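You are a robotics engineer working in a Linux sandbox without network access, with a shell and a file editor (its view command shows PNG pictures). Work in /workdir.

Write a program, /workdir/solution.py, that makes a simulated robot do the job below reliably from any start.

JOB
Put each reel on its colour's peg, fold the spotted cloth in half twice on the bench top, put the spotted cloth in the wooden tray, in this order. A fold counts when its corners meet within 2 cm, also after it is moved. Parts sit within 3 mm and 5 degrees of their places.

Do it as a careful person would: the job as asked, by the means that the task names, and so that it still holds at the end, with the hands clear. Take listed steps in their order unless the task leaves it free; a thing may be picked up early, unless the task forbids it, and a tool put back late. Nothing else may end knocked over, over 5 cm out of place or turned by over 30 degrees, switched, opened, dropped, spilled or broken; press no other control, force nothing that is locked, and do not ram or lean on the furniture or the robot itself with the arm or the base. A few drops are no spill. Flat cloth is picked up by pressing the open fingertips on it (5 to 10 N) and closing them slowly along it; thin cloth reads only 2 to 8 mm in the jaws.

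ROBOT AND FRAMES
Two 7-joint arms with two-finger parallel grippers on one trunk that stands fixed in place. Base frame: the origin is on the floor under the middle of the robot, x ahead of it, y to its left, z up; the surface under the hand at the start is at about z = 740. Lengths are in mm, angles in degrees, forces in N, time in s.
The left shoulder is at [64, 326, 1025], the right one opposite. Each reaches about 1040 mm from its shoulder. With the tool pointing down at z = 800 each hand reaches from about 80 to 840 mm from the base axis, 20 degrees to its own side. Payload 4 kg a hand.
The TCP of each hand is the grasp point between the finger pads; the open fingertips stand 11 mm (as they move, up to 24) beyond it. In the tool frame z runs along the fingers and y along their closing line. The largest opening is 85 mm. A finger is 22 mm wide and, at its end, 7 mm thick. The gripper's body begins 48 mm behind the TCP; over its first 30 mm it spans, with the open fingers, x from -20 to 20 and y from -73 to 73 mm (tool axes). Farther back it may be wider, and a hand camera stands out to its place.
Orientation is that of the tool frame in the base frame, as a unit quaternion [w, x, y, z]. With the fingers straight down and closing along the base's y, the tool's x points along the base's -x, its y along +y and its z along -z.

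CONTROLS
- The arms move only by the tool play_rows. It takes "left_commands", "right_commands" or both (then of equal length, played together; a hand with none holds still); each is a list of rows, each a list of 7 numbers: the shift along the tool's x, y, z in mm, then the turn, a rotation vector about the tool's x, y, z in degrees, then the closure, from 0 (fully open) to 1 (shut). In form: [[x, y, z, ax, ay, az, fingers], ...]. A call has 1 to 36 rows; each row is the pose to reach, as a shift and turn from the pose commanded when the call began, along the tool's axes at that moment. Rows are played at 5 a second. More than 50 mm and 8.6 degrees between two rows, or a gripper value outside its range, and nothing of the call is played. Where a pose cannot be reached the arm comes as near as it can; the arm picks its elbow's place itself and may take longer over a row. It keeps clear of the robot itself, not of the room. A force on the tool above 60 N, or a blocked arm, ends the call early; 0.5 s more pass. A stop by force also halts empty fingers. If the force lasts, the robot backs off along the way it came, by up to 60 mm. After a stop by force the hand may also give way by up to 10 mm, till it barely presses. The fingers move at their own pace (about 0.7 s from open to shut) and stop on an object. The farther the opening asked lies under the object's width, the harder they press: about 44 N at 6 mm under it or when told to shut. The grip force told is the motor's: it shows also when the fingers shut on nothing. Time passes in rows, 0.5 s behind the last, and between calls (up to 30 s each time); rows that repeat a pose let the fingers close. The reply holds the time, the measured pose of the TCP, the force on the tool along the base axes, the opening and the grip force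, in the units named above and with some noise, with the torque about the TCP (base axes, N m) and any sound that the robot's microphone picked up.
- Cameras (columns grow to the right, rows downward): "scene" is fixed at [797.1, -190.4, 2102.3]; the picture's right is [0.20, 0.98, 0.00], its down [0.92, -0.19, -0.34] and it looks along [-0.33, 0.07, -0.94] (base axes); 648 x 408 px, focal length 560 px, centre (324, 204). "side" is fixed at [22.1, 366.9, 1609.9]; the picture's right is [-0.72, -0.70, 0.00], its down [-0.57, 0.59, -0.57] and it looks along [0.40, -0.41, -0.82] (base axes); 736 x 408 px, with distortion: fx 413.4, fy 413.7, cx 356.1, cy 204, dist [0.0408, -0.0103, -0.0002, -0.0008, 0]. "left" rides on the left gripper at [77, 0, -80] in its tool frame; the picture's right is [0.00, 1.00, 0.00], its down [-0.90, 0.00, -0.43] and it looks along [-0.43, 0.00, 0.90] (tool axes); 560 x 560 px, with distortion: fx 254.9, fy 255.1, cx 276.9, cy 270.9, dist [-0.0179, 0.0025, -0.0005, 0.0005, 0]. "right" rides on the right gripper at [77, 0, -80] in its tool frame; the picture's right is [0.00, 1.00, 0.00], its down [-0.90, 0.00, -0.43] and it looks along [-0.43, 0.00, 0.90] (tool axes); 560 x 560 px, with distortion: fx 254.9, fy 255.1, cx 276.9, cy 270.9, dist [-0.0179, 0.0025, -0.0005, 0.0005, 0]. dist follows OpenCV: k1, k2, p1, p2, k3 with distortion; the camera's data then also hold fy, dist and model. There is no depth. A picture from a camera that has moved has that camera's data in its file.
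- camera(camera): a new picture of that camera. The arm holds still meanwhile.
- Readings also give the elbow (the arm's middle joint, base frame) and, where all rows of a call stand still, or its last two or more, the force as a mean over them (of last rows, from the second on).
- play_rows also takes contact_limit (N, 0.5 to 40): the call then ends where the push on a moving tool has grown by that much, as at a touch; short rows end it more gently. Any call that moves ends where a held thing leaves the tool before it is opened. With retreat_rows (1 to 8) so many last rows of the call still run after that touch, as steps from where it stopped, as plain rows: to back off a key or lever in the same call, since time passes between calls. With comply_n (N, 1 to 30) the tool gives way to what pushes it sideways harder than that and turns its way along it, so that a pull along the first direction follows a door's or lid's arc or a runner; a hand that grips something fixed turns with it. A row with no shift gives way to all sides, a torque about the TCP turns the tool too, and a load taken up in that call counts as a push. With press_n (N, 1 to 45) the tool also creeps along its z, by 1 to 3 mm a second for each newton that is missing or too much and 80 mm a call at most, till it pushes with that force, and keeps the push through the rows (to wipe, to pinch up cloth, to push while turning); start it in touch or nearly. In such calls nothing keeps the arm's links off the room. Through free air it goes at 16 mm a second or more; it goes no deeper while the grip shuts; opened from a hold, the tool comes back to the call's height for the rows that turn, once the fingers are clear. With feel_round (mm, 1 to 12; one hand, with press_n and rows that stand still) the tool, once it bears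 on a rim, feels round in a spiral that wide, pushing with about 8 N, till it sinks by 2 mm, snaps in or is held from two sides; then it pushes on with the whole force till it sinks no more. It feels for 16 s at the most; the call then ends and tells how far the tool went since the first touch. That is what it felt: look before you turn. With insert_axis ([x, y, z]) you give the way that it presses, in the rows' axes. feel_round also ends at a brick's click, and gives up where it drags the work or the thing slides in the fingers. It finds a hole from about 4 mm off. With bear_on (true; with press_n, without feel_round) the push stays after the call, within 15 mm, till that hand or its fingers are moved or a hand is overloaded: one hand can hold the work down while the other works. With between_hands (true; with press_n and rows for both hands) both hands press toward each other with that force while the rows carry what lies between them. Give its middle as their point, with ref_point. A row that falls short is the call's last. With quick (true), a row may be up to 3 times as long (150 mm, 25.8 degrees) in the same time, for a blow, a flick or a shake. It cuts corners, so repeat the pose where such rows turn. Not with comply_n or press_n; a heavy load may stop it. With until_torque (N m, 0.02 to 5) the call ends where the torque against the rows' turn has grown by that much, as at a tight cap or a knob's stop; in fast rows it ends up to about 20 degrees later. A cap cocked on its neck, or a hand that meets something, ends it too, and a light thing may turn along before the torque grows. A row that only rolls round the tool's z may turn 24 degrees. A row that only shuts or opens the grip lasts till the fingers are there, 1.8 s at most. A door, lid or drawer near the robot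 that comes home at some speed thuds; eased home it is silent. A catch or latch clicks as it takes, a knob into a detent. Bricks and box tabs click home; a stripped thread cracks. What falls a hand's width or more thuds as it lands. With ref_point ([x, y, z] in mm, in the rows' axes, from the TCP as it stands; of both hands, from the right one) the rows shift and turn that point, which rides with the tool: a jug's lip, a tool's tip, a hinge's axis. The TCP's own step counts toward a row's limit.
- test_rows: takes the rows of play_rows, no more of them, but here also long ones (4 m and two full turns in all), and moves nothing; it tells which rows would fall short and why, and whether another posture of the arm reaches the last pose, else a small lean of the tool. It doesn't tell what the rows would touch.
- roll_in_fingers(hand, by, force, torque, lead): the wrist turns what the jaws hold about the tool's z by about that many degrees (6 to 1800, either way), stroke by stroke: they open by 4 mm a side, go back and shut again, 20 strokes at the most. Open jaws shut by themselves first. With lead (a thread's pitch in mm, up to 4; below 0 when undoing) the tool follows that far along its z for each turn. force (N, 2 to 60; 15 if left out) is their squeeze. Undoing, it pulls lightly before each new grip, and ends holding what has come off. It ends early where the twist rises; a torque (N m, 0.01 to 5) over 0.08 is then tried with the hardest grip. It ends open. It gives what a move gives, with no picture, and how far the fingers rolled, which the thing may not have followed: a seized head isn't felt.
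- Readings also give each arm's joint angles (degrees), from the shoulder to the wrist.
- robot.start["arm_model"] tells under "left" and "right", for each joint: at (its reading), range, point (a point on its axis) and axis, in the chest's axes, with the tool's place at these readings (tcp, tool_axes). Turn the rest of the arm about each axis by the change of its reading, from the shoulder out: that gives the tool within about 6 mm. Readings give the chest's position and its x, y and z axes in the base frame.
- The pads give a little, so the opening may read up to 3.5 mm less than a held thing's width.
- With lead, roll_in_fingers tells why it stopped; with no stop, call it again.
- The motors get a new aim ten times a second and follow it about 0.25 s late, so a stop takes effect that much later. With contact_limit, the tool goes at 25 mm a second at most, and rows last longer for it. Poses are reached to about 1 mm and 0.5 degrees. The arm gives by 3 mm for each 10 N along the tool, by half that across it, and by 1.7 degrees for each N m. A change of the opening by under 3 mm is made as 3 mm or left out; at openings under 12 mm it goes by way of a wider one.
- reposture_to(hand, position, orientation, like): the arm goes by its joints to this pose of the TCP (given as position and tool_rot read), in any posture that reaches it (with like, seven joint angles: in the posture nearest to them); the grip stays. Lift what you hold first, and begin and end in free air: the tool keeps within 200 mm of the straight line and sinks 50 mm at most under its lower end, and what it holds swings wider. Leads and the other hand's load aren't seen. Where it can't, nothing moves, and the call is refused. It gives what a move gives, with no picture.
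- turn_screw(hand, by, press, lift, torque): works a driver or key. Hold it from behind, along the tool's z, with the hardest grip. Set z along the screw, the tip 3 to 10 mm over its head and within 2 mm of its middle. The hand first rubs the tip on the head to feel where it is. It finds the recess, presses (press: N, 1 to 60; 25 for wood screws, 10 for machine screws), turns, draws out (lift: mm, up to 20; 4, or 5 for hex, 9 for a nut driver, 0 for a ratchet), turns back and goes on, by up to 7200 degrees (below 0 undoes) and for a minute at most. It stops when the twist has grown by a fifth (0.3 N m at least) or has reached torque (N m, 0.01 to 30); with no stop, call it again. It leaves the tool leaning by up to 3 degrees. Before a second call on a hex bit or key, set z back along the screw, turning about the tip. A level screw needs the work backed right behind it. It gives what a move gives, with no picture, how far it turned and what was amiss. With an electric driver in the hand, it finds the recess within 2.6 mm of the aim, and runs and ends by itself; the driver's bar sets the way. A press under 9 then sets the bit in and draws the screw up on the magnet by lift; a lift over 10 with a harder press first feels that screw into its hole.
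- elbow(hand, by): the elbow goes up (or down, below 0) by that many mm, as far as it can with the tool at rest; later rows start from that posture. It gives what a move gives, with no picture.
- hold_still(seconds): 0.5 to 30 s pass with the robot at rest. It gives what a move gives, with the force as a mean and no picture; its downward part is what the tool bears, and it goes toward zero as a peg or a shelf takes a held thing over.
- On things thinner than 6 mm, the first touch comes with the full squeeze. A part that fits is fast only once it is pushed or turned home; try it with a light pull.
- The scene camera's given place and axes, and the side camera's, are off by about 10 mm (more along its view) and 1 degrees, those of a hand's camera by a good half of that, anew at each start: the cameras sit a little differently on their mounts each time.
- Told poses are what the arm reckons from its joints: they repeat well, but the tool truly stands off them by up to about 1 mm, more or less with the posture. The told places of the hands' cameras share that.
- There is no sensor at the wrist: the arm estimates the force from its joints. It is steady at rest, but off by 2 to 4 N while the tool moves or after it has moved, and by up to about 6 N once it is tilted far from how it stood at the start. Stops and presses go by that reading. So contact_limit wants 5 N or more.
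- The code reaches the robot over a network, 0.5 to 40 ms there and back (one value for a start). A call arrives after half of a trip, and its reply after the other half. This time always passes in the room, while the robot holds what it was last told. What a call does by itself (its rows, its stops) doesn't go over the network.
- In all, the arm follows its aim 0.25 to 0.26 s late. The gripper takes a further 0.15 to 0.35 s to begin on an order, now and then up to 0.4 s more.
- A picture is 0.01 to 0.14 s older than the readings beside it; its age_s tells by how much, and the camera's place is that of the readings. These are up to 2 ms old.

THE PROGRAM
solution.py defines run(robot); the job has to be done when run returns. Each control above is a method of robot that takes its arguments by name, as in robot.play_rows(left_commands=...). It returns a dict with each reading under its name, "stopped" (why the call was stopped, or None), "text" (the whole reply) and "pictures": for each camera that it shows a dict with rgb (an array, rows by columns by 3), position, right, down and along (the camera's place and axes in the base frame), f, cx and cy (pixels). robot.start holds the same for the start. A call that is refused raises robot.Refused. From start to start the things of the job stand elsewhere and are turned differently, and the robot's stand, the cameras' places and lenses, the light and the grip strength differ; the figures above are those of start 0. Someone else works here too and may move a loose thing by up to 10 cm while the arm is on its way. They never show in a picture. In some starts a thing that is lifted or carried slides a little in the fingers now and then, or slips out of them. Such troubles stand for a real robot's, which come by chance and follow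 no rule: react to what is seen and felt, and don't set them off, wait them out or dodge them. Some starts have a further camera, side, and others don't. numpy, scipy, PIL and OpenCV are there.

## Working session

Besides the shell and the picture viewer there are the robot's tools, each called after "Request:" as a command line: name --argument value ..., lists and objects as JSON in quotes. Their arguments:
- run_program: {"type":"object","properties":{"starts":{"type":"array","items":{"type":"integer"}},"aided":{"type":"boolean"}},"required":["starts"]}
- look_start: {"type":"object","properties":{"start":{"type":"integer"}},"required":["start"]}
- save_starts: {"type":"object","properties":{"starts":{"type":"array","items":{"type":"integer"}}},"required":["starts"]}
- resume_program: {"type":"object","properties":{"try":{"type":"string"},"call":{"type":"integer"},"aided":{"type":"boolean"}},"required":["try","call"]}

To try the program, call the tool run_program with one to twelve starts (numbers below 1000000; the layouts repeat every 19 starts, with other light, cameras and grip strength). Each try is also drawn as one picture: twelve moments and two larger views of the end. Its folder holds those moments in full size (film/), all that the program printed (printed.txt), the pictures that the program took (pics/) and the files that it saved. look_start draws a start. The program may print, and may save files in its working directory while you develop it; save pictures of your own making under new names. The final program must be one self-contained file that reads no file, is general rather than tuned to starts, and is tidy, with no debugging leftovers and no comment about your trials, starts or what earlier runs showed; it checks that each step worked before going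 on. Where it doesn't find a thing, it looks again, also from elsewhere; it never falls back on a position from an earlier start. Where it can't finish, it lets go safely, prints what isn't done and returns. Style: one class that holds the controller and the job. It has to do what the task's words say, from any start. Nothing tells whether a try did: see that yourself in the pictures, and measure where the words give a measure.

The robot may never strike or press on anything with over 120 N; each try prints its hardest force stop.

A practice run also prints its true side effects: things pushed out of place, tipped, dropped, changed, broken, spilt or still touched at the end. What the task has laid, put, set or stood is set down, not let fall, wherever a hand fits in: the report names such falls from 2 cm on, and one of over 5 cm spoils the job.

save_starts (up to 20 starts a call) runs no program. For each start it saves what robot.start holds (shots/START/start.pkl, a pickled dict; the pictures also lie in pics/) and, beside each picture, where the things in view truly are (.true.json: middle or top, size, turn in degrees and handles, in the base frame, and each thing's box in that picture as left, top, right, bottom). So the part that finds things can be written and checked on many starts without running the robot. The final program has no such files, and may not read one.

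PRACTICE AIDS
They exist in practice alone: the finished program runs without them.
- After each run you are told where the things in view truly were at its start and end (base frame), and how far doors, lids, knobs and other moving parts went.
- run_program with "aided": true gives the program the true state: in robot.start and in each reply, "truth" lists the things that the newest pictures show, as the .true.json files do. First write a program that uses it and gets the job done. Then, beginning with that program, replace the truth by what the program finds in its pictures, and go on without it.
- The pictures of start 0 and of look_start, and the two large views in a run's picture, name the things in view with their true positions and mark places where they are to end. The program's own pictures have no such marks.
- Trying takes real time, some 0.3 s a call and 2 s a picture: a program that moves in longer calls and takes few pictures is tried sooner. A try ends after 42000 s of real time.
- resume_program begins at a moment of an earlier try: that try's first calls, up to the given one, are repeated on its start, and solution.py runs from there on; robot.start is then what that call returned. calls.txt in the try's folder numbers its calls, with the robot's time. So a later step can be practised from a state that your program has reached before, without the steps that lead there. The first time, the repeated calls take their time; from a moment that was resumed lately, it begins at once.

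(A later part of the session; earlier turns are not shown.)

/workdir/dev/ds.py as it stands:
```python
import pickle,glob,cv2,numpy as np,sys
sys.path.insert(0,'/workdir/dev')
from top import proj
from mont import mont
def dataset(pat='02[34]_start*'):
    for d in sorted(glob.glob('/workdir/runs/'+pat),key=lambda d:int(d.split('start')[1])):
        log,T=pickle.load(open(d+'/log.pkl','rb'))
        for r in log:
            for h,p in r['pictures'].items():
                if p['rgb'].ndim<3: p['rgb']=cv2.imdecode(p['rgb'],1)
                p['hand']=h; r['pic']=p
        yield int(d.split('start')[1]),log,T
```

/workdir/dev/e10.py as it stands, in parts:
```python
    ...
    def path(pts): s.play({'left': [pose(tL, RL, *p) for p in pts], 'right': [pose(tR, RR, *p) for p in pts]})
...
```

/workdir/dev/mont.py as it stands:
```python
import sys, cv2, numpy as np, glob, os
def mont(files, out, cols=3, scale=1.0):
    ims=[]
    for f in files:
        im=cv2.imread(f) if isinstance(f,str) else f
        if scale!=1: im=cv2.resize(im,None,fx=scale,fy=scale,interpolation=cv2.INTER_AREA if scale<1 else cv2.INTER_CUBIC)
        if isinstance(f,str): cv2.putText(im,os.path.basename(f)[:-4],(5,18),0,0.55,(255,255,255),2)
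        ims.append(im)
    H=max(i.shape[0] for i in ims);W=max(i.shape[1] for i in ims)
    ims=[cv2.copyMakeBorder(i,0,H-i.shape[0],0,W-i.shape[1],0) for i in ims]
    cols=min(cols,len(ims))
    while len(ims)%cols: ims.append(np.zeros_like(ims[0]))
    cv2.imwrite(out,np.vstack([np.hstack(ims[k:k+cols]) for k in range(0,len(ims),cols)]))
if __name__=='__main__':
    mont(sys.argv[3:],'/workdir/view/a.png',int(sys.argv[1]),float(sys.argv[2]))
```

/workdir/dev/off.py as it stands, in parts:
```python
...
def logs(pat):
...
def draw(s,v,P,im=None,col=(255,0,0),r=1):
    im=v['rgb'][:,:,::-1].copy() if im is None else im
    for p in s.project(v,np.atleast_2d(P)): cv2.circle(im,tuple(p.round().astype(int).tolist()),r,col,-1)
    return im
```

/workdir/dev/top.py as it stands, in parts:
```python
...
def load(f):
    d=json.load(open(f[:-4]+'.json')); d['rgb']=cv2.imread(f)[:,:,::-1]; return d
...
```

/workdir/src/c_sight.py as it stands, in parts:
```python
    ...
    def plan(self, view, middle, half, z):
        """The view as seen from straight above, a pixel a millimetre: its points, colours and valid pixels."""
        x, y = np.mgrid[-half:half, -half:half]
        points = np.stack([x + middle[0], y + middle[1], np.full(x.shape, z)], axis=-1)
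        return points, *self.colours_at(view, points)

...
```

Request:
run_program --starts '[61,67,68,69,70,71,73,74,75]' --aided true

```text
start 61: the program ran to its end; ended at 399 s after 284 calls; force stops 0; side effects: none; picture: runs/087_start61/film.png
truly, at the start (base frame, mm): red waxed thread reel middle [382.0, 173.0, 769.0], turned 170.0 degrees; yellow waxed thread reel middle [562.0, 138.0, 754.0], turned 92.0 degrees; blue waxed thread reel middle [313.0, 222.0, 754.0], turned 1.0 degrees; green waxed thread reel middle [332.0, 139.0, 769.0], turned 77.0 degrees; black waxed thread reel middle [225.0, 161.0, 760.0], turned 166.0 degrees; spotted cloth middle [420.0, -163.0, 741.0], its own corners [[348.0, 64.0, 750.0], [211.0, -265.0, 741.0], [486.0, -387.0, 741.0], [620.0, -51.0, 742.0]], 100% lying open; bench top top [585.0, -255.0, 740.0], turned -90.0 degrees; sewing tray top [352.0, -515.0, 745.0], turned -89.0 degrees; reel board middle [385.0, 100.0, 747.0], turned -90.0 degrees; reel stand middle [385.0, 57.0, 775.0], turned -89.0 degrees; wooden tray middle [352.0, -515.0, 752.0], turned -89.0 degrees
truly, at the end (base frame, mm): red waxed thread reel middle [285.0, 63.0, 783.0], turned 167.0 degrees; yellow waxed thread reel middle [334.0, 64.0, 783.0], turned 157.0 degrees; blue waxed thread reel middle [383.0, 65.0, 783.0], turned 82.0 degrees; green waxed thread reel middle [432.0, 65.0, 783.0], turned 77.0 degrees; black waxed thread reel middle [481.0, 65.0, 783.0], turned 166.0 degrees; spotted cloth middle [485.0, -135.0, 742.0], its own corners [[325.0, -221.0, 741.0], [333.0, -219.0, 743.0], [629.0, -224.0, 743.0], [624.0, -221.0, 741.0]], 52% lying open; bench top top [585.0, -255.0, 740.0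], turned -90.0 degrees; sewing tray top [352.0, -515.0, 745.0], turned -89.0 degrees; reel stand middle [383.0, 64.0, 771.0], turned -89.0 degrees; reel board middle [383.0, 104.0, 747.0], turned -89.0 degrees
Trying again: the yellow reel has moved.
Trying again: a move ended early (out of reach).
['fold_once1158', 'carry_ridge1136'] ['right hand out of reach, approached as far as the arm can: row 21 (row 21: joint 1 at its end (1 is at the shoulder); short by 22.0 mm and 0.0 degrees)']
Trying again: a move ended early (out of reach).
['fold_once1149', 'approach1086'] ['right hand out of reach, approached as far as the arm can: row 15 (row 15: joint 1 at its end (1 is at the shoulder); short by 20.0 mm and 7.0 degrees)']
Trying again: a move ended early (out of reach).
['fold_once1149', 'approach1086'] ['right hand out of reach, approached as far as the arm can: row 15 (row 15: joint 1 at its end (1 is at the shoulder); short by 21.0 mm and 7.0 degrees)']
Trying again: a move ended early (out of reach).
['fold_once1149', 'approach1086'] ['right hand out of reach, approached as far as the arm can: row 15 (row 15: joint 1 at its end (1 is at the shoulder); short by 21.0 mm and 7.0 degrees)']
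[] ['right hand out of reach, approached as far as the arm can: row 15 (row 15: joint 1 at its end (1 is at the shoulder); short by 21.0 mm and 7.0 degrees)']
Stopped: the cloth could not be folded. Not done: the cloth folded twice, the cloth in the tray.
wmin 2.0

start 67: the program ran to its end; ended at 440 s after 313 calls; force stops 0; side effects: none; picture: runs/087_start67/film.png
truly, at the start (base frame, mm): red waxed thread reel middle [391.0, 276.0, 754.0], turned -5.0 degrees; yellow waxed thread reel middle [325.0, 230.0, 769.0], turned -177.0 degrees; blue waxed thread reel middle [235.0, 246.0, 760.0], turned 47.0 degrees; green waxed thread reel middle [544.0, 140.0, 760.0], turned -27.0 degrees; black waxed thread reel middle [471.0, 189.0, 769.0], turned -109.0 degrees; spotted cloth middle [441.0, -107.0, 741.0], its own corners [[332.0, 105.0, 754.0], [253.0, -240.0, 741.0], [543.0, -316.0, 741.0], [621.0, 38.0, 742.0]], 100% lying open; bench top top [585.0, -205.0, 740.0], turned -90.0 degrees; sewing tray top [332.0, -463.0, 745.0], turned -89.0 degrees; reel stand middle [384.0, 134.0, 769.0], turned 91.0 degrees; reel board middle [385.0, 150.0, 747.0], turned -90.0 degrees
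truly, at the end (base frame, mm): red waxed thread reel middle [286.0, 107.0, 788.0], turned 8.0 degrees; yellow waxed thread reel middle [335.0, 109.0, 788.0], turned -176.0 degrees; blue waxed thread reel middle [384.0, 110.0, 788.0], turned 49.0 degrees; green waxed thread reel middle [433.0, 111.0, 788.0], turned -25.0 degrees; black waxed thread reel middle [482.0, 113.0, 788.0], turned -89.0 degrees; spotted cloth middle [637.0, -67.0, 742.0], its own corners [[482.0, -157.0, 741.0], [487.0, -156.0, 744.0], [787.0, -156.0, 742.0], [781.0, -142.0, 741.0]], 53% lying open; bench top top [585.0, -205.0, 740.0], turned -90.0 degrees; sewing tray top [332.0, -463.0, 745.0], turned -89.0 degrees; reel stand middle [384.0, 110.0, 776.0], turned -89.0 degrees; reel board middle [385.0, 150.0, 747.0], turned -90.0 degrees
Trying again: the black reel has moved.
F1[[5,1],[6,-14]]~[[15,49],[15,50]] Trying again: the corners of the first fold do not meet.
[] []
Trying again: a move ended early (out of reach).
['fold_once1149', 'approach1086'] ['right hand out of reach, approached as far as the arm can: row 15 (row 15: joint 4 at its end (1 is at the shoulder); short by 12.0 mm and 0.0 degrees)']
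Trying again: a move ended early (out of reach).
['fold_once1149', 'approach1086'] ['right hand out of reach, approached as far as the arm can: row 18 (row 18: joint 4 at its end (1 is at the shoulder); short by 11.0 mm and 0.0 degrees)']
Trying again: a move ended early (out of reach).
['fold_once1149', 'approach1086'] ['right hand out of reach, approached as far as the arm can: row 18 (row 18: joint 4 at its end (1 is at the shoulder); short by 10.0 mm and 0.0 degrees)']
[] ['right hand out of reach, approached as far as the arm can: row 3 (row 3: joint 4 at its end (1 is at the shoulder); short by 14.0 mm and 0.0 degrees)']
Stopped: the cloth could not be folded. Not done: the cloth folded twice, the cloth in the tray.
wmin 2.0

start 68: the program ran to its end; ended at 405 s after 280 calls; force stops 0; side effects: none; picture: runs/087_start68/film.png
truly, at the start (base frame, mm): red waxed thread reel middle [594.0, 208.0, 760.0], turned -68.0 degrees; yellow waxed thread reel middle [595.0, 116.0, 760.0], turned -104.0 degrees; blue waxed thread reel middle [256.0, 176.0, 754.0], turned -81.0 degrees; green waxed thread reel middle [276.0, 131.0, 760.0], turned -98.0 degrees; black waxed thread reel middle [451.0, 188.0, 769.0], turned -44.0 degrees; spotted cloth middle [455.0, -145.0, 741.0], its own corners [[301.0, 44.0, 741.0], [300.0, -319.0, 741.0], [600.0, -328.0, 741.0], [601.0, 35.0, 742.0]], 100% lying open; bench top top [635.0, -205.0, 740.0], turned -90.0 degrees; sewing tray top [404.0, -511.0, 745.0], turned -89.0 degrees; reel board middle [435.0, 150.0, 747.0], turned -90.0 degrees; reel stand middle [435.0, 110.0, 771.0], turned -90.0 degrees; wooden tray middle [404.0, -511.0, 752.0], turned -89.0 degrees
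truly, at the end (base frame, mm): red waxed thread reel middle [334.0, 108.0, 783.0], turned -70.0 degrees; yellow waxed thread reel middle [384.0, 108.0, 783.0], turned -105.0 degrees; blue waxed thread reel middle [433.0, 107.0, 783.0], turned -104.0 degrees; green waxed thread reel middle [482.0, 108.0, 783.0], turned -57.0 degrees; black waxed thread reel middle [530.0, 107.0, 783.0], turned -45.0 degrees; spotted cloth middle [632.0, -72.0, 742.0], its own corners [[473.0, -160.0, 741.0], [479.0, -157.0, 743.0], [780.0, -163.0, 743.0], [774.0, -156.0, 741.0]], 52% lying open; bench top top [635.0, -205.0, 740.0], turned -90.0 degrees; sewing tray top [404.0, -511.0, 745.0], turned -89.0 degrees; reel stand middle [433.0, 108.0, 771.0], turned -90.0 degrees; reel board middle [433.0, 148.0, 747.0], turned -90.0 degrees
F1[[6,3],[6,-7]]~[[4,44],[4,36]] Trying again: the corners of the first fold do not meet.
[] []
Trying again: a move ended early (out of reach).
['fold_once1149', 'approach1086'] ['right hand out of reach, approached as far as the arm can: row 15 (row 15: joint 4 at its end (1 is at the shoulder); short by 8.0 mm and 0.0 degrees)']
Trying again: a move ended early (out of reach).
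['fold_once1149', 'approach1086'] ['right hand out of reach, approached as far as the arm can: row 18 (row 18: joint 4 at its end (1 is at the shoulder); short by 7.0 mm and 0.0 degrees)']
Trying again: a move ended early (out of reach).
['fold_once1149', 'approach1086'] ['right hand out of reach, approached as far as the arm can: row 18 (row 18: joint 4 at its end (1 is at the shoulder); short by 6.0 mm and 0.0 degrees)']
[] ['right hand out of reach, approached as far as the arm can: row 3 (row 3: joint 4 at its end (1 is at the shoulder); short by 14.0 mm and 0.0 degrees)']
Stopped: the cloth could not be folded. Not done: the cloth folded twice, the cloth in the tray.
wmin 2.4

start 69: the program ran to its end; ended at 328 s after 222 calls; force stops 0; side effects: none; picture: runs/087_start69/film.png
truly, at the start (base frame, mm): red waxed thread reel middle [264.0, 166.0, 769.0], turned 9.0 degrees; yellow waxed thread reel middle [512.0, 160.0, 769.0], turned -104.0 degrees; blue waxed thread reel middle [276.0, 222.0, 769.0], turned 127.0 degrees; green waxed thread reel middle [414.0, 178.0, 769.0], turned 32.0 degrees; black waxed thread reel middle [387.0, 274.0, 754.0], turned -4.0 degrees; spotted cloth middle [454.0, -183.0, 741.0], its own corners [[326.0, 25.0, 741.0], [277.0, -335.0, 741.0], [574.0, -383.0, 741.0], [622.0, -24.0, 742.0]], 100% lying open; bench top top [585.0, -205.0, 740.0], turned -90.0 degrees; sewing tray top [357.0, -503.0, 745.0], turned -88.0 degrees; reel stand middle [385.0, 110.0, 771.0], turned -90.0 degrees; reel board middle [385.0, 150.0, 747.0], turned -90.0 degrees; wooden tray middle [357.0, -503.0, 752.0], turned -88.0 degrees
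truly, at the end (base frame, mm): red waxed thread reel middle [287.0, 109.0, 783.0], turned 69.0 degrees; yellow waxed thread reel middle [337.0, 109.0, 783.0], turned -144.0 degrees; blue waxed thread reel middle [386.0, 109.0, 783.0], turned 127.0 degrees; green waxed thread reel middle [434.0, 109.0, 783.0], turned 33.0 degrees; black waxed thread reel middle [484.0, 109.0, 783.0], turned -54.0 degrees; spotted cloth middle [635.0, -68.0, 742.0], its own corners [[481.0, -163.0, 741.0], [486.0, -159.0, 743.0], [786.0, -154.0, 742.0], [781.0, -143.0, 741.0]], 53% lying open; bench top top [585.0, -205.0, 740.0], turned -90.0 degrees; sewing tray top [357.0, -503.0, 745.0], turned -88.0 degrees; reel stand middle [386.0, 109.0, 771.0], turned -90.0 degrees; reel board middle [385.0, 150.0, 747.0], turned -90.0 degrees
F1[[5,4],[5,-11]]~[[18,39],[18,51]] Trying again: the corners of the first fold do not meet.
[] []
Trying again: a move ended early (out of reach).
['fold_once1149', 'approach1086'] ['right hand out of reach, approached as far as the arm can: row 15 (row 15: joint 4 at its end (1 is at the shoulder); short by 9.0 mm and 0.0 degrees)']
Trying again: a move ended early (out of reach).
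['fold_once1149', 'approach1086'] ['right hand out of reach, approached as far as the arm can: row 18 (row 18: joint 4 at its end (1 is at the shoulder); short by 9.0 mm and 0.0 degrees)']
Trying again: a move ended early (out of reach).
['fold_once1149', 'approach1086'] ['right hand out of reach, approached as far as the arm can: row 18 (row 18: joint 4 at its end (1 is at the shoulder); short by 9.0 mm and 0.0 degrees)']
[] ['right hand out of reach, approached as far as the arm can: row 3 (row 3: joint 4 at its end (1 is at the shoulder); short by 14.0 mm and 0.0 degrees)']
Stopped: the cloth could not be folded. Not done: the cloth folded twice, the cloth in the tray.
wmin 2.4

start 70: the program ran to its end; ended at 347 s after 246 calls; force stops 0; side effects: none; picture: runs/087_start70/film.png
truly, at the start (base frame, mm): red waxed thread reel middle [540.0, 95.0, 769.0], turned -34.0 degrees; yellow waxed thread reel middle [603.0, 95.0, 769.0], turned -90.0 degrees; blue waxed thread reel middle [367.0, 95.0, 769.0], turned -90.0 degrees; green waxed thread reel middle [442.0, 128.0, 769.0], turned 178.0 degrees; black waxed thread reel middle [644.0, 41.0, 760.0], turned 107.0 degrees; spotted cloth middle [553.0, -245.0, 741.0], its own corners [[476.0, -17.0, 758.0], [346.0, -352.0, 741.0], [623.0, -467.0, 741.0], [753.0, -130.0, 742.0]], 100% lying open; bench top top [685.0, -305.0, 740.0], turned -90.0 degrees; sewing tray top [441.0, -555.0, 745.0], turned -94.0 degrees; reel stand middle [485.0, 10.0, 771.0], turned -90.0 degrees; wooden tray middle [441.0, -555.0, 752.0], turned -94.0 degrees; reel board middle [485.0, 50.0, 747.0], turned -90.0 degrees
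truly, at the end (base frame, mm): red waxed thread reel middle [383.0, 10.0, 783.0], turned -38.0 degrees; yellow waxed thread reel middle [432.0, 10.0, 783.0], turned -83.0 degrees; blue waxed thread reel middle [481.0, 10.0, 783.0], turned -91.0 degrees; green waxed thread reel middle [530.0, 9.0, 783.0], turned 165.0 degrees; black waxed thread reel middle [580.0, 9.0, 783.0], turned 105.0 degrees; spotted cloth middle [724.0, -171.0, 742.0], its own corners [[565.0, -258.0, 741.0], [571.0, -254.0, 743.0], [871.0, -264.0, 743.0], [865.0, -257.0, 741.0]], 52% lying open; bench top top [685.0, -305.0, 740.0], turned -90.0 degrees; sewing tray top [441.0, -555.0, 745.0], turned -94.0 degrees; reel stand middle [481.0, 9.0, 771.0], turned -90.0 degrees; reel board middle [481.0, 49.0, 747.0], turned -90.0 degrees
F1[[6,3],[6,-7]]~[[-2,50],[-2,32]] Trying again: the corners of the first fold do not meet.
[] []
Trying again: a move ended early (out of reach).
['fold_once1149', 'approach1086'] ['right hand out of reach, approached as far as the arm can: row 16 (row 16: the arm is stretched; short by 24.0 mm and 0.0 degrees)']
Trying again: a move ended early (out of reach).
['fold_once1149', 'approach1086'] ['right hand out of reach, approached as far as the arm can: row 18 (row 18: the arm is stretched; short by 24.0 mm and 0.0 degrees)']
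Trying again: a move ended early (out of reach).
['fold_once1149', 'approach1086'] ['right hand out of reach, approached as far as the arm can: row 18 (row 18: the arm is stretched; short by 24.0 mm and 0.0 degrees)']
[] []
Stopped: the cloth could not be folded. Not done: the cloth folded twice, the cloth in the tray.
wmin 2.5

start 71: the program ran to its end; ended at 432 s after 326 calls; force stops 0; side effects: none; picture: runs/087_start71/film.png
truly, at the start (base frame, mm): red waxed thread reel middle [488.0, 164.0, 769.0], turned 33.0 degrees; yellow waxed thread reel middle [603.0, 145.0, 769.0], turned -90.0 degrees; blue waxed thread reel middle [302.0, 131.0, 755.0], turned -88.0 degrees; green waxed thread reel middle [426.0, 145.0, 769.0], turned -90.0 degrees; black waxed thread reel middle [544.0, 145.0, 769.0], turned -90.0 degrees; spotted cloth middle [497.0, -232.0, 742.0], its own corners [[409.0, -6.0, 741.0], [297.0, -350.0, 741.0], [575.0, -438.0, 752.0], [691.0, -107.0, 742.0]], 100% lying open; bench top top [685.0, -255.0, 740.0], turned -90.0 degrees; sewing tray top [494.0, -515.0, 745.0], turned -84.0 degrees; reel board middle [485.0, 100.0, 747.0], turned -90.0 degrees; reel stand middle [485.0, 60.0, 771.0], turned -90.0 degrees; wooden tray middle [494.0, -515.0, 752.0], turned -84.0 degrees
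truly, at the end (base frame, mm): red waxed thread reel middle [387.0, 60.0, 783.0], turned 34.0 degrees; yellow waxed thread reel middle [435.0, 59.0, 783.0], turned -90.0 degrees; blue waxed thread reel middle [484.0, 60.0, 783.0], turned -133.0 degrees; green waxed thread reel middle [533.0, 59.0, 783.0], turned -90.0 degrees; black waxed thread reel middle [582.0, 59.0, 783.0], turned -90.0 degrees; spotted cloth middle [692.0, -117.0, 742.0], its own corners [[541.0, -215.0, 741.0], [544.0, -210.0, 743.0], [844.0, -202.0, 742.0], [840.0, -188.0, 741.0]], 52% lying open; bench top top [685.0, -255.0, 740.0], turned -90.0 degrees; sewing tray top [494.0, -515.0, 745.0], turned -84.0 degrees; reel stand middle [485.0, 59.0, 771.0], turned -90.0 degrees; reel board middle [484.0, 100.0, 747.0], turned -90.0 degrees
Trying again: the black reel has moved.
Trying again: the blue reel does not go onto its peg.
F1[[3,5],[4,-14]]~[[21,39],[21,61]] Trying again: the corners of the first fold do not meet.
[] []
Trying again: a move ended early (out of reach).
['fold_once1149', 'approach1086'] ['right hand out of reach, approached as far as the arm can: row 15 (row 15: the arm would meet the other arm; short by 14.0 mm and 0.0 degrees)']
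Trying again: a move ended early (out of reach).
['fold_once1149', 'approach1086'] ['right hand out of reach, approached as far as the arm can: row 19 (row 19: the arm would meet the other arm; short by 14.0 mm and 0.0 degrees)']
Trying again: a move ended early (out of reach).
['fold_once1149', 'approach1086'] ['right hand out of reach, approached as far as the arm can: row 19 (row 19: the arm would meet the other arm; short by 14.0 mm and 0.0 degrees)']
[] []
Stopped: the cloth could not be folded. Not done: the cloth folded twice, the cloth in the tray.
wmin 2.5

start 73: the program ran to its end; ended at 448 s after 306 calls; force stops 0; side effects: none; picture: runs/087_start73/film.png
truly, at the start (base frame, mm): red waxed thread reel middle [348.0, 177.0, 769.0], turned -172.0 degrees; yellow waxed thread reel middle [552.0, 195.0, 769.0], turned -90.0 degrees; blue waxed thread reel middle [261.0, 112.0, 754.0], turned -81.0 degrees; green waxed thread reel middle [359.0, 271.0, 754.0], turned -21.0 degrees; black waxed thread reel middle [427.0, 198.0, 769.0], turned 152.0 degrees; spotted cloth middle [478.0, -113.0, 741.0], its own corners [[398.0, 112.0, 750.0], [274.0, -221.0, 741.0], [552.0, -334.0, 741.0], [675.0, 7.0, 742.0]], 100% lying open; bench top top [635.0, -205.0, 740.0], turned -90.0 degrees; sewing tray top [408.0, -497.0, 745.0], turned -89.0 degrees; reel stand middle [435.0, 105.0, 775.0], turned -90.0 degrees; reel board middle [435.0, 150.0, 747.0], turned -90.0 degrees
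truly, at the end (base frame, mm): red waxed thread reel middle [335.0, 111.0, 783.0], turned -163.0 degrees; yellow waxed thread reel middle [384.0, 110.0, 783.0], turned -91.0 degrees; blue waxed thread reel middle [433.0, 111.0, 783.0], turned -145.0 degrees; green waxed thread reel middle [482.0, 110.0, 783.0], turned 45.0 degrees; black waxed thread reel middle [531.0, 110.0, 783.0], turned 152.0 degrees; spotted cloth middle [629.0, -68.0, 743.0], its own corners [[471.0, -156.0, 741.0], [478.0, -154.0, 743.0], [779.0, -160.0, 741.0], [770.0, -143.0, 741.0]], 52% lying open; bench top top [635.0, -205.0, 740.0], turned -90.0 degrees; sewing tray top [408.0, -497.0, 745.0], turned -89.0 degrees; reel stand middle [433.0, 111.0, 771.0], turned -90.0 degrees; reel board middle [434.0, 151.0, 747.0], turned -90.0 degrees
F1[[7,2],[9,-17]]~[[7,47],[7,35]] Trying again: the corners of the first fold do not meet.
[] []
Trying again: a move ended early (out of reach).
['fold_once1149', 'approach1086'] ['right hand out of reach, approached as far as the arm can: row 16 (row 16: joint 4 at its end (1 is at the shoulder); short by 5.0 mm and 0.0 degrees)']
Trying again: a move ended early (out of reach).
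['fold_once1149', 'approach1086'] ['right hand out of reach, approached as far as the arm can: row 18 (row 18: joint 4 at its end (1 is at the shoulder); short by 6.0 mm and 0.0 degrees)']
Trying again: a move ended early (out of reach).
['fold_once1149', 'approach1086'] ['right hand out of reach, approached as far as the arm can: row 18 (row 18: joint 4 at its end (1 is at the shoulder); short by 6.0 mm and 0.0 degrees)']
[] ['right hand out of reach, approached as far as the arm can: row 3 (row 3: joint 4 at its end (1 is at the shoulder); short by 14.0 mm and 0.0 degrees)']
Stopped: the cloth could not be folded. Not done: the cloth folded twice, the cloth in the tray.
wmin 2.0

start 74: the program ran to its end; ended at 372 s after 257 calls; force stops 0; side effects: none; picture: runs/087_start74/film.png
truly, at the start (base frame, mm): red waxed thread reel middle [691.0, 1.0, 760.0], turned 29.0 degrees; yellow waxed thread reel middle [698.0, 137.0, 754.0], turned 93.0 degrees; blue waxed thread reel middle [401.0, 176.0, 769.0], turned -104.0 degrees; green waxed thread reel middle [451.0, 117.0, 769.0], turned 136.0 degrees; black waxed thread reel middle [468.0, 211.0, 754.0], turned 176.0 degrees; spotted cloth middle [559.0, -215.0, 741.0], its own corners [[484.0, 15.0, 750.0], [352.0, -320.0, 741.0], [628.0, -437.0, 741.0], [759.0, -100.0, 742.0]], 100% lying open; bench top top [735.0, -255.0, 740.0], turned -90.0 degrees; sewing tray top [507.0, -560.0, 745.0], turned -87.0 degrees; reel stand middle [535.0, 60.0, 771.0], turned -90.0 degrees; reel board middle [535.0, 100.0, 747.0], turned -90.0 degrees; wooden tray middle [507.0, -560.0, 752.0], turned -87.0 degrees
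truly, at the end (base frame, mm): red waxed thread reel middle [438.0, 59.0, 783.0], turned 29.0 degrees; yellow waxed thread reel middle [487.0, 59.0, 783.0], turned 55.0 degrees; blue waxed thread reel middle [536.0, 60.0, 783.0], turned -104.0 degrees; green waxed thread reel middle [585.0, 59.0, 783.0], turned 121.0 degrees; black waxed thread reel middle [634.0, 59.0, 783.0], turned 96.0 degrees; spotted cloth middle [692.0, -116.0, 742.0], its own corners [[539.0, -212.0, 741.0], [545.0, -208.0, 743.0], [845.0, -200.0, 743.0], [838.0, -189.0, 741.0]], 53% lying open; bench top top [735.0, -255.0, 740.0], turned -90.0 degrees; sewing tray top [507.0, -560.0, 745.0], turned -87.0 degrees; reel stand middle [536.0, 60.0, 771.0], turned -90.0 degrees; reel board middle [536.0, 100.0, 747.0], turned -90.0 degrees
Trying again: the green reel has moved.
F1[[6,4],[7,-11]]~[[21,43],[21,62]] Trying again: the corners of the first fold do not meet.
[] []
Trying again: a move ended early (out of reach).
['fold_once1149', 'approach1086'] ['right hand out of reach, approached as far as the arm can: row 15 (row 15: the arm would meet the other arm; short by 18.0 mm and 0.0 degrees)']
Trying again: a move ended early (out of reach).
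['fold_once1149', 'approach1086'] ['right hand out of reach, approached as far as the arm can: row 19 (row 19: the arm would meet the other arm; short by 15.0 mm and 0.0 degrees)']
Trying again: a move ended early (out of reach).
['fold_once1149', 'approach1086'] ['right hand out of reach, approached as far as the arm can: row 19 (row 19: the arm would meet the other arm; short by 15.0 mm and 0.0 degrees)']
[] []
Stopped: the cloth could not be folded. Not done: the cloth folded twice, the cloth in the tray.
wmin 2.4

start 75: the program ran to its end; ended at 466 s after 310 calls; force stops 0; side effects: none; picture: runs/087_start75/film.png
truly, at the start (base frame, mm): red waxed thread reel middle [535.0, 95.0, 769.0], turned -90.0 degrees; yellow waxed thread reel middle [538.0, 173.0, 754.0], turned -1.0 degrees; blue waxed thread reel middle [379.0, 146.0, 760.0], turned 69.0 degrees; green waxed thread reel middle [647.0, 77.0, 769.0], turned -173.0 degrees; black waxed thread reel middle [459.0, 117.0, 769.0], turned -6.0 degrees; spotted cloth middle [526.0, -290.0, 742.0], its own corners [[465.0, -55.0, 741.0], [313.0, -384.0, 740.0], [586.0, -471.0, 795.0], [733.0, -188.0, 742.0]], 100% lying open; bench top top [735.0, -305.0, 740.0], turned -90.0 degrees; sewing tray top [497.0, -576.0, 745.0], turned -95.0 degrees; reel stand middle [535.0, 10.0, 771.0], turned -90.0 degrees; reel board middle [535.0, 50.0, 747.0], turned -90.0 degrees
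truly, at the end (base frame, mm): red waxed thread reel middle [435.0, 10.0, 783.0], turned -90.0 degrees; yellow waxed thread reel middle [484.0, 9.0, 783.0], turned -26.0 degrees; blue waxed thread reel middle [533.0, 10.0, 783.0], turned 71.0 degrees; green waxed thread reel middle [581.0, 10.0, 783.0], turned -172.0 degrees; black waxed thread reel middle [631.0, 9.0, 783.0], turned -6.0 degrees; spotted cloth middle [721.0, -173.0, 742.0], its own corners [[565.0, -264.0, 741.0], [571.0, -260.0, 743.0], [871.0, -263.0, 743.0], [865.0, -254.0, 741.0]], 52% lying open; bench top top [735.0, -305.0, 740.0], turned -90.0 degrees; sewing tray top [497.0, -576.0, 745.0], turned -95.0 degrees; reel stand middle [533.0, 10.0, 771.0], turned -90.0 degrees; reel board middle [533.0, 50.0, 747.0], turned -90.0 degrees
F1[[6,4],[6,-9]]~[[10,36],[10,35]] Trying again: the corners of the first fold do not meet.
[] []
Trying again: a move ended early (out of reach).
['fold_once1149', 'approach1086'] ['right hand out of reach, approached as far as the arm can: row 15 (row 15: joint 4 at its end (1 is at the shoulder); short by 13.0 mm and 0.0 degrees)']
Trying again: a move ended early (out of reach).
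['fold_once1149', 'approach1086'] ['right hand out of reach, approached as far as the arm can: row 18 (row 18: joint 4 at its end (1 is at the shoulder); short by 13.0 mm and 0.0 degrees)']
Trying again: a move ended early (out of reach).
['fold_once1149', 'approach1086'] ['right hand out of reach, approached as far as the arm can: row 18 (row 18: joint 4 at its end (1 is at the shoulder); short by 13.0 mm and 0.0 degrees)']
[] ['right hand out of reach, approached as far as the arm can: row 2 (row 2: joint 4 at its end (1 is at the shoulder); short by 7.0 mm and 0.0 degrees)']
Stopped: the cloth could not be folded. Not done: the cloth folded twice, the cloth in the tray.
wmin 2.2
```

```bash
cd /workdir; cat > dev/t12.py <<'E'
import sys; sys.path.insert(0,'/workdir/dev')
import glob,pickle,numpy as np
np.set_printoptions(precision=0,suppress=True,linewidth=200)
I=lambda a:str(np.array(a).round().astype(int).tolist()).replace(' ','')
for d in sorted(glob.glob('/workdir/runs/08[67]*')):
    D=pickle.load(open(d+'/log.pkl','rb')); L=D['log']
    k=[i for i,v in enumerate(L) if v.get('tag')=='laid']
    if not k: continue
    out=[]
    for v in (L[k[0]],L[min(k[1]+1,len(L)-1)]):
        C=np.array(v['truth']['spotted cloth']['own_corners']); out.append(I((C[[1,2]]-C[[0,3]])[:,:2])+' y'+I([C[2,1]-C[1,1]])+f' x{C[0,0]:.0f}')
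    t=[t for t in D['trace'] if t[3]<=L[k[0]]['clock']+0.2][-1]
    print(d[-11:],*out,I(t[1]['right'][1]))
D=pickle.load(open('/workdir/runs/087_start61/log.pkl','rb')); last=None
for t in D['trace']:
    q=np.array(t[1]['right'][1])
    if last is None or np.abs(q-last).max()>25: print(t[0],round(t[3]),I(t[1]['right'][0][:6]),I(q)); last=q
    if t[2] and 'reach' in t[2]: break
E
python3 dev/t12.py
```

```text
/086_start0 [[6,2],[5,-8]] y[-3] x329 [[7,6],[5,-12]] y[-27] x435 [32,69,-10,40,10,71,141]
/086_start1 [[6,2],[6,-6]] y[-5] x327 [[10,5],[8,-9]] y[-27] x519 [13,61,-26,65,26,60,141]
086_start15 [[8,2],[7,-5]] y[-4] x357 [[9,5],[7,-7]] y[-28] x431 [30,69,-4,39,-3,68,150]
/086_start2 [[7,1],[5,-2]] y[-2] x326 [[8,5],[5,-3]] y[-24] x477 [21,62,-19,58,19,63,142]
/086_start3 [[6,3],[6,-6]] y[-2] x329 [[8,5],[7,-8]] y[-26] x477 [20,62,-21,58,20,62,141]
/086_start7 [[7,2],[6,-4]] y[-8] x324 [[8,4],[7,-5]] y[-28] x432 [28,65,-11,49,11,66,142]
/086_start8 [[6,3],[5,-6]] y[-3] x328 [[7,5],[5,-7]] y[-28] x431 [34,70,-7,37,7,73,142]
/086_start9 [[6,3],[5,-6]] y[-5] x327 [[6,5],[5,-7]] y[-28] x432 [35,70,-3,37,3,73,143]
087_start67 [[4,1],[6,-14]] y[2] x333 [[5,1],[6,-14]] y[0] x482 [24,63,-16,54,16,64,142]
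087_start68 [[5,3],[6,-5]] y[-10] x325 [[6,3],[6,-7]] y[-6] x473 [26,63,-12,54,12,64,144]
087_start69 [[5,4],[5,-10]] y[-7] x328 [[5,4],[5,-11]] y[5] x481 [26,63,-10,54,11,64,144]
087_start70 [[6,3],[6,-6]] y[-11] x323 [[6,3],[6,-7]] y[-9] x565 [11,59,-25,67,25,59,142]
087_start71 [[4,5],[3,-10]] y[-2] x331 [[3,5],[4,-14]] y[8] x541 [20,59,-15,62,15,60,145]
087_start73 [[8,2],[9,-9]] y[3] x331 [[7,2],[9,-17]] y[-6] x471 [25,63,-14,54,13,64,143]
087_start74 [[7,4],[6,-8]] y[-4] x358 [[6,4],[7,-11]] y[8] x539 [19,64,-17,52,16,66,146]
087_start75 [[5,4],[6,-7]] y[-4] x358 [[6,4],[6,-9]] y[-3] x565 [12,62,-23,59,23,63,146]
look_from 7 [514,-287,1082,-60,-7,0] [-10,24,-18,72,1,88,113]
look_from 12 [460,-240,932,-80,-28,0] [-20,28,-19,102,-22,60,116]
look_from 14 [344,-373,852,-100,-7,0] [-22,17,-6,131,-10,33,104]
look_from 16 [414,-176,964,-140,10,0] [42,23,24,96,-6,73,22]
look_from 19 [450,-284,851,-190,-7,0] [32,26,32,121,-22,32,4]
look_from 22 [290,-30,973,-240,-7,0] [105,26,68,104,-19,68,-92]
park 27 [401,-596,991,-90,0,0] [96,-60,76,94,58,100,74]
draw_cloth_clear 74 [455,-281,879,-73,0,0] [138,-60,90,112,62,80,40]
park 85 [400,-577,990,-90,0,0] [96,-58,77,96,56,98,71]
look_from 326 [394,-219,980,-110,-7,0] [129,-36,84,113,36,68,13]
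look_from 329 [480,-180,981,-20,-7,0] [155,-61,82,87,54,99,93]
touch_down 337 [561,-257,766,-24,0,0] [148,-79,96,95,80,83,94]
carry_ridge 349 [623,-341,957,0,0,0] [146,-68,84,70,70,103,141]
carry_ridge 354 [624,-75,805,0,0,0] [175,-78,97,66,76,88,119]
```

View /workdir/runs/087_start67/film.png

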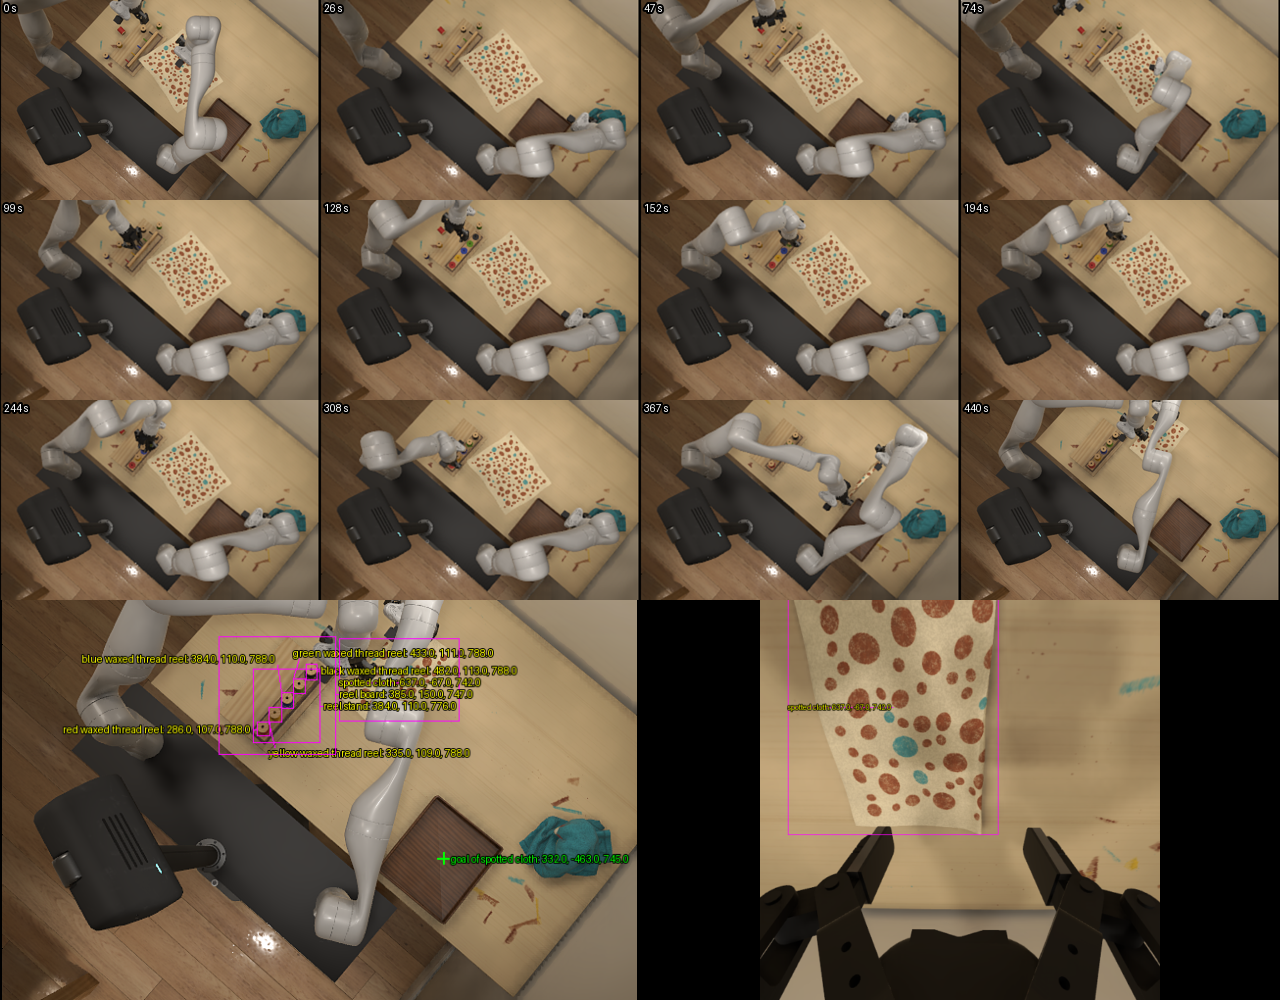

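```bash
cd /workdir; python3 - <<'E'
import cv2,numpy as np
a=[cv2.imread(f'runs/{n}/film.png')[600:1000,0:640] for n in ('086_start0','087_start70')]
cv2.imwrite('view/a.png',cv2.resize(np.hstack(a),None,fx=1.25,fy=1.25,interpolation=cv2.INTER_CUBIC))
E
python3 -c "
import json,glob
f=sorted(glob.glob('/workdir/shots/10/pics/*scene*.true.json'))[0]; T=json.load(open(f))
T=T if isinstance(T,list) else T.get('things',T)
for t in T:
    if any(k in t['name'] for k in ('red','stand','board','cloth','goal')): print({k:v for k,v in t.items() if k not in ('box','corners','own_corners')})
" | cut -c1-420
```

```text
{'name': 'red waxed thread reel', 'centre': [391.0, 276.0, 754.0], 'size': [30.0, 30.0, 40.0], 'yaw': -5.0, 'tilt': 90, 'foot_top_z': [736.0, 773.0]}
{'name': 'spotted cloth', 'centre': [441.0, -107.0, 741.0], 'top_z': 757.0, 'lies_open': 1.0}
{'name': 'reel stand', 'centre': [384.0, 134.0, 769.0], 'size': [40.0, 240.0, 44.0], 'yaw': 91.0, 'tilt': 90, 'foot_top_z': [749.0, 789.0]}
{'name': 'reel board', 'centre': [385.0, 150.0, 747.0], 'size': [170.0, 280.0, 14.0], 'yaw': -90.0, 'tilt': 0, 'foot_top_z': [740.0, 754.0]}
```

View /workdir/view/a.png

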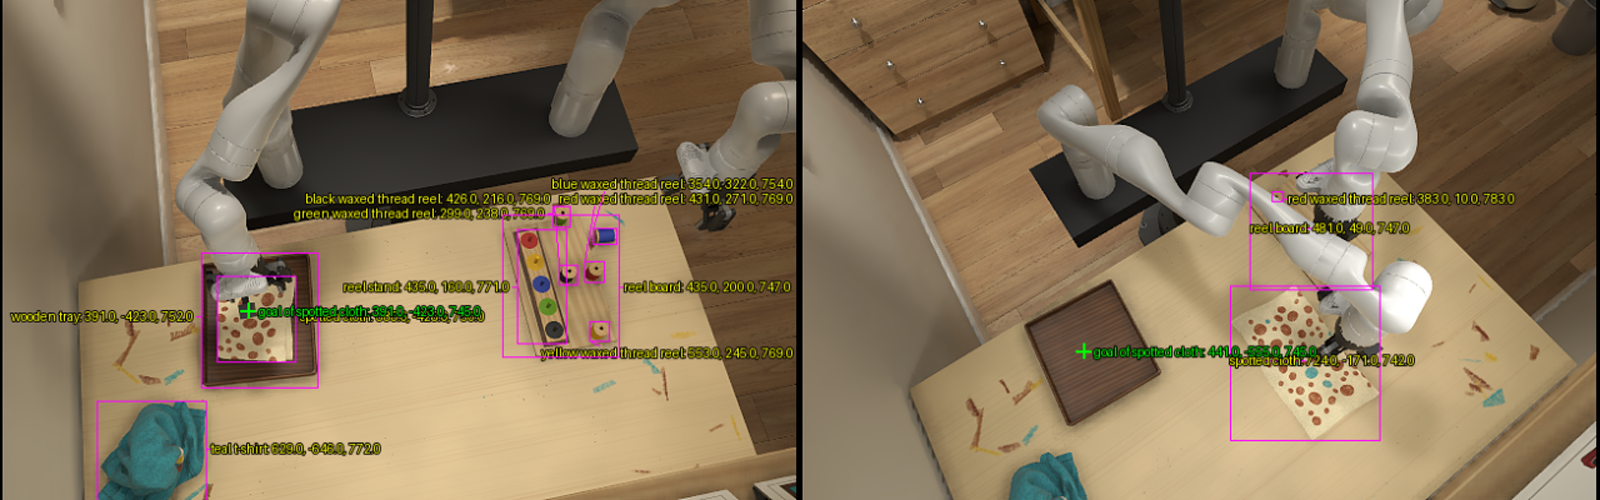

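```bash
cd /workdir; cat > dev/t13.py <<'E'
import sys; sys.path.insert(0,'/workdir/dev')
from off import *
from mont import mont
a=[];b=[]
for pat in ('087_start67','087_start73','087_start71','087_start68'):
  for n,s,L in logs(pat):
    k=[i for i,v in enumerate(L) if v.get('tag')=='laid']
    v=L[k[0]]; C=np.array(v['truth']['spotted cloth']['own_corners']); im=draw(s,v,C,r=2); cv2.putText(im,str(n),(15,115),0,0.9,(0,0,255),2); a.append(im[80:480,0:400])
    v=L[k[1]+1]; C=np.array(v['truth']['spotted cloth']['own_corners']); m=C.mean(0)+[0,90,0]
    P,rgb,valid=s.plan(v,m,200,744); im=rgb.clip(0,255).astype(np.uint8)[:,:,::-1].copy()
    for p in C: cv2.circle(im,tuple(((p[1::-1]-P[0,0,1::-1]+.5)).astype(int).tolist()),2,(255,0,0),-1)
    b.append(im)
    tr=pickle.load(open(f'/workdir/runs/{pat}/log.pkl','rb'))['trace']; t0=L[k[0]]['clock']
    print(n,[(t[0][:5],round(t[1]['left'][2],1),round(t[1]['right'][2],1)) for t in tr if t0-22<t[3]<t0+5])
mont(a+b,'/workdir/view/a.png',4,1)
E
python3 dev/t13.py
```

```text
67 [('touch', 38.4, 37.9), ('pinch', 38.8, 38.4), ('fold_', 2.0, 2.0), ('pinch', 2.0, 2.0), ('carry', 2.4, 2.0), ('carry', 2.4, 2.0), ('carry', 2.4, 2.0), ('carry', 2.4, 2.0), ('let_g', 2.4, 16.0)]
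73 [('appro', 85.2, 85.2), ('touch', 38.1, 38.4), ('touch', 38.1, 38.4), ('pinch', 38.1, 38.4), ('fold_', 2.4, 2.4), ('pinch', 2.4, 2.0), ('carry', 2.4, 2.0), ('carry', 2.4, 2.0), ('carry', 2.4, 2.0), ('carry', 2.4, 2.4), ('let_g', 2.4, 16.3)]
71 [('appro', 85.2, 85.2), ('touch', 37.5, 38.1), ('touch', 37.5, 38.1), ('pinch', 38.1, 38.1), ('fold_', 2.5, 2.5), ('pinch', 2.5, 2.5), ('carry', 2.5, 2.5), ('carry', 2.5, 2.5), ('carry', 2.5, 2.5), ('carry', 2.5, 2.5), ('let_g', 2.5, 16.4)]
68 [('appro', 85.1, 85.1), ('touch', 38.5, 37.6), ('touch', 38.5, 37.6), ('pinch', 38.7, 38.1), ('fold_', 2.4, 2.4), ('pinch', 2.4, 2.4), ('carry', 2.4, 2.4), ('carry', 2.4, 2.4), ('carry', 2.4, 2.4), ('carry', 2.4, 2.4), ('let_g', 2.4, 16.5), ('let_g', 2.4, 16.5)]
```

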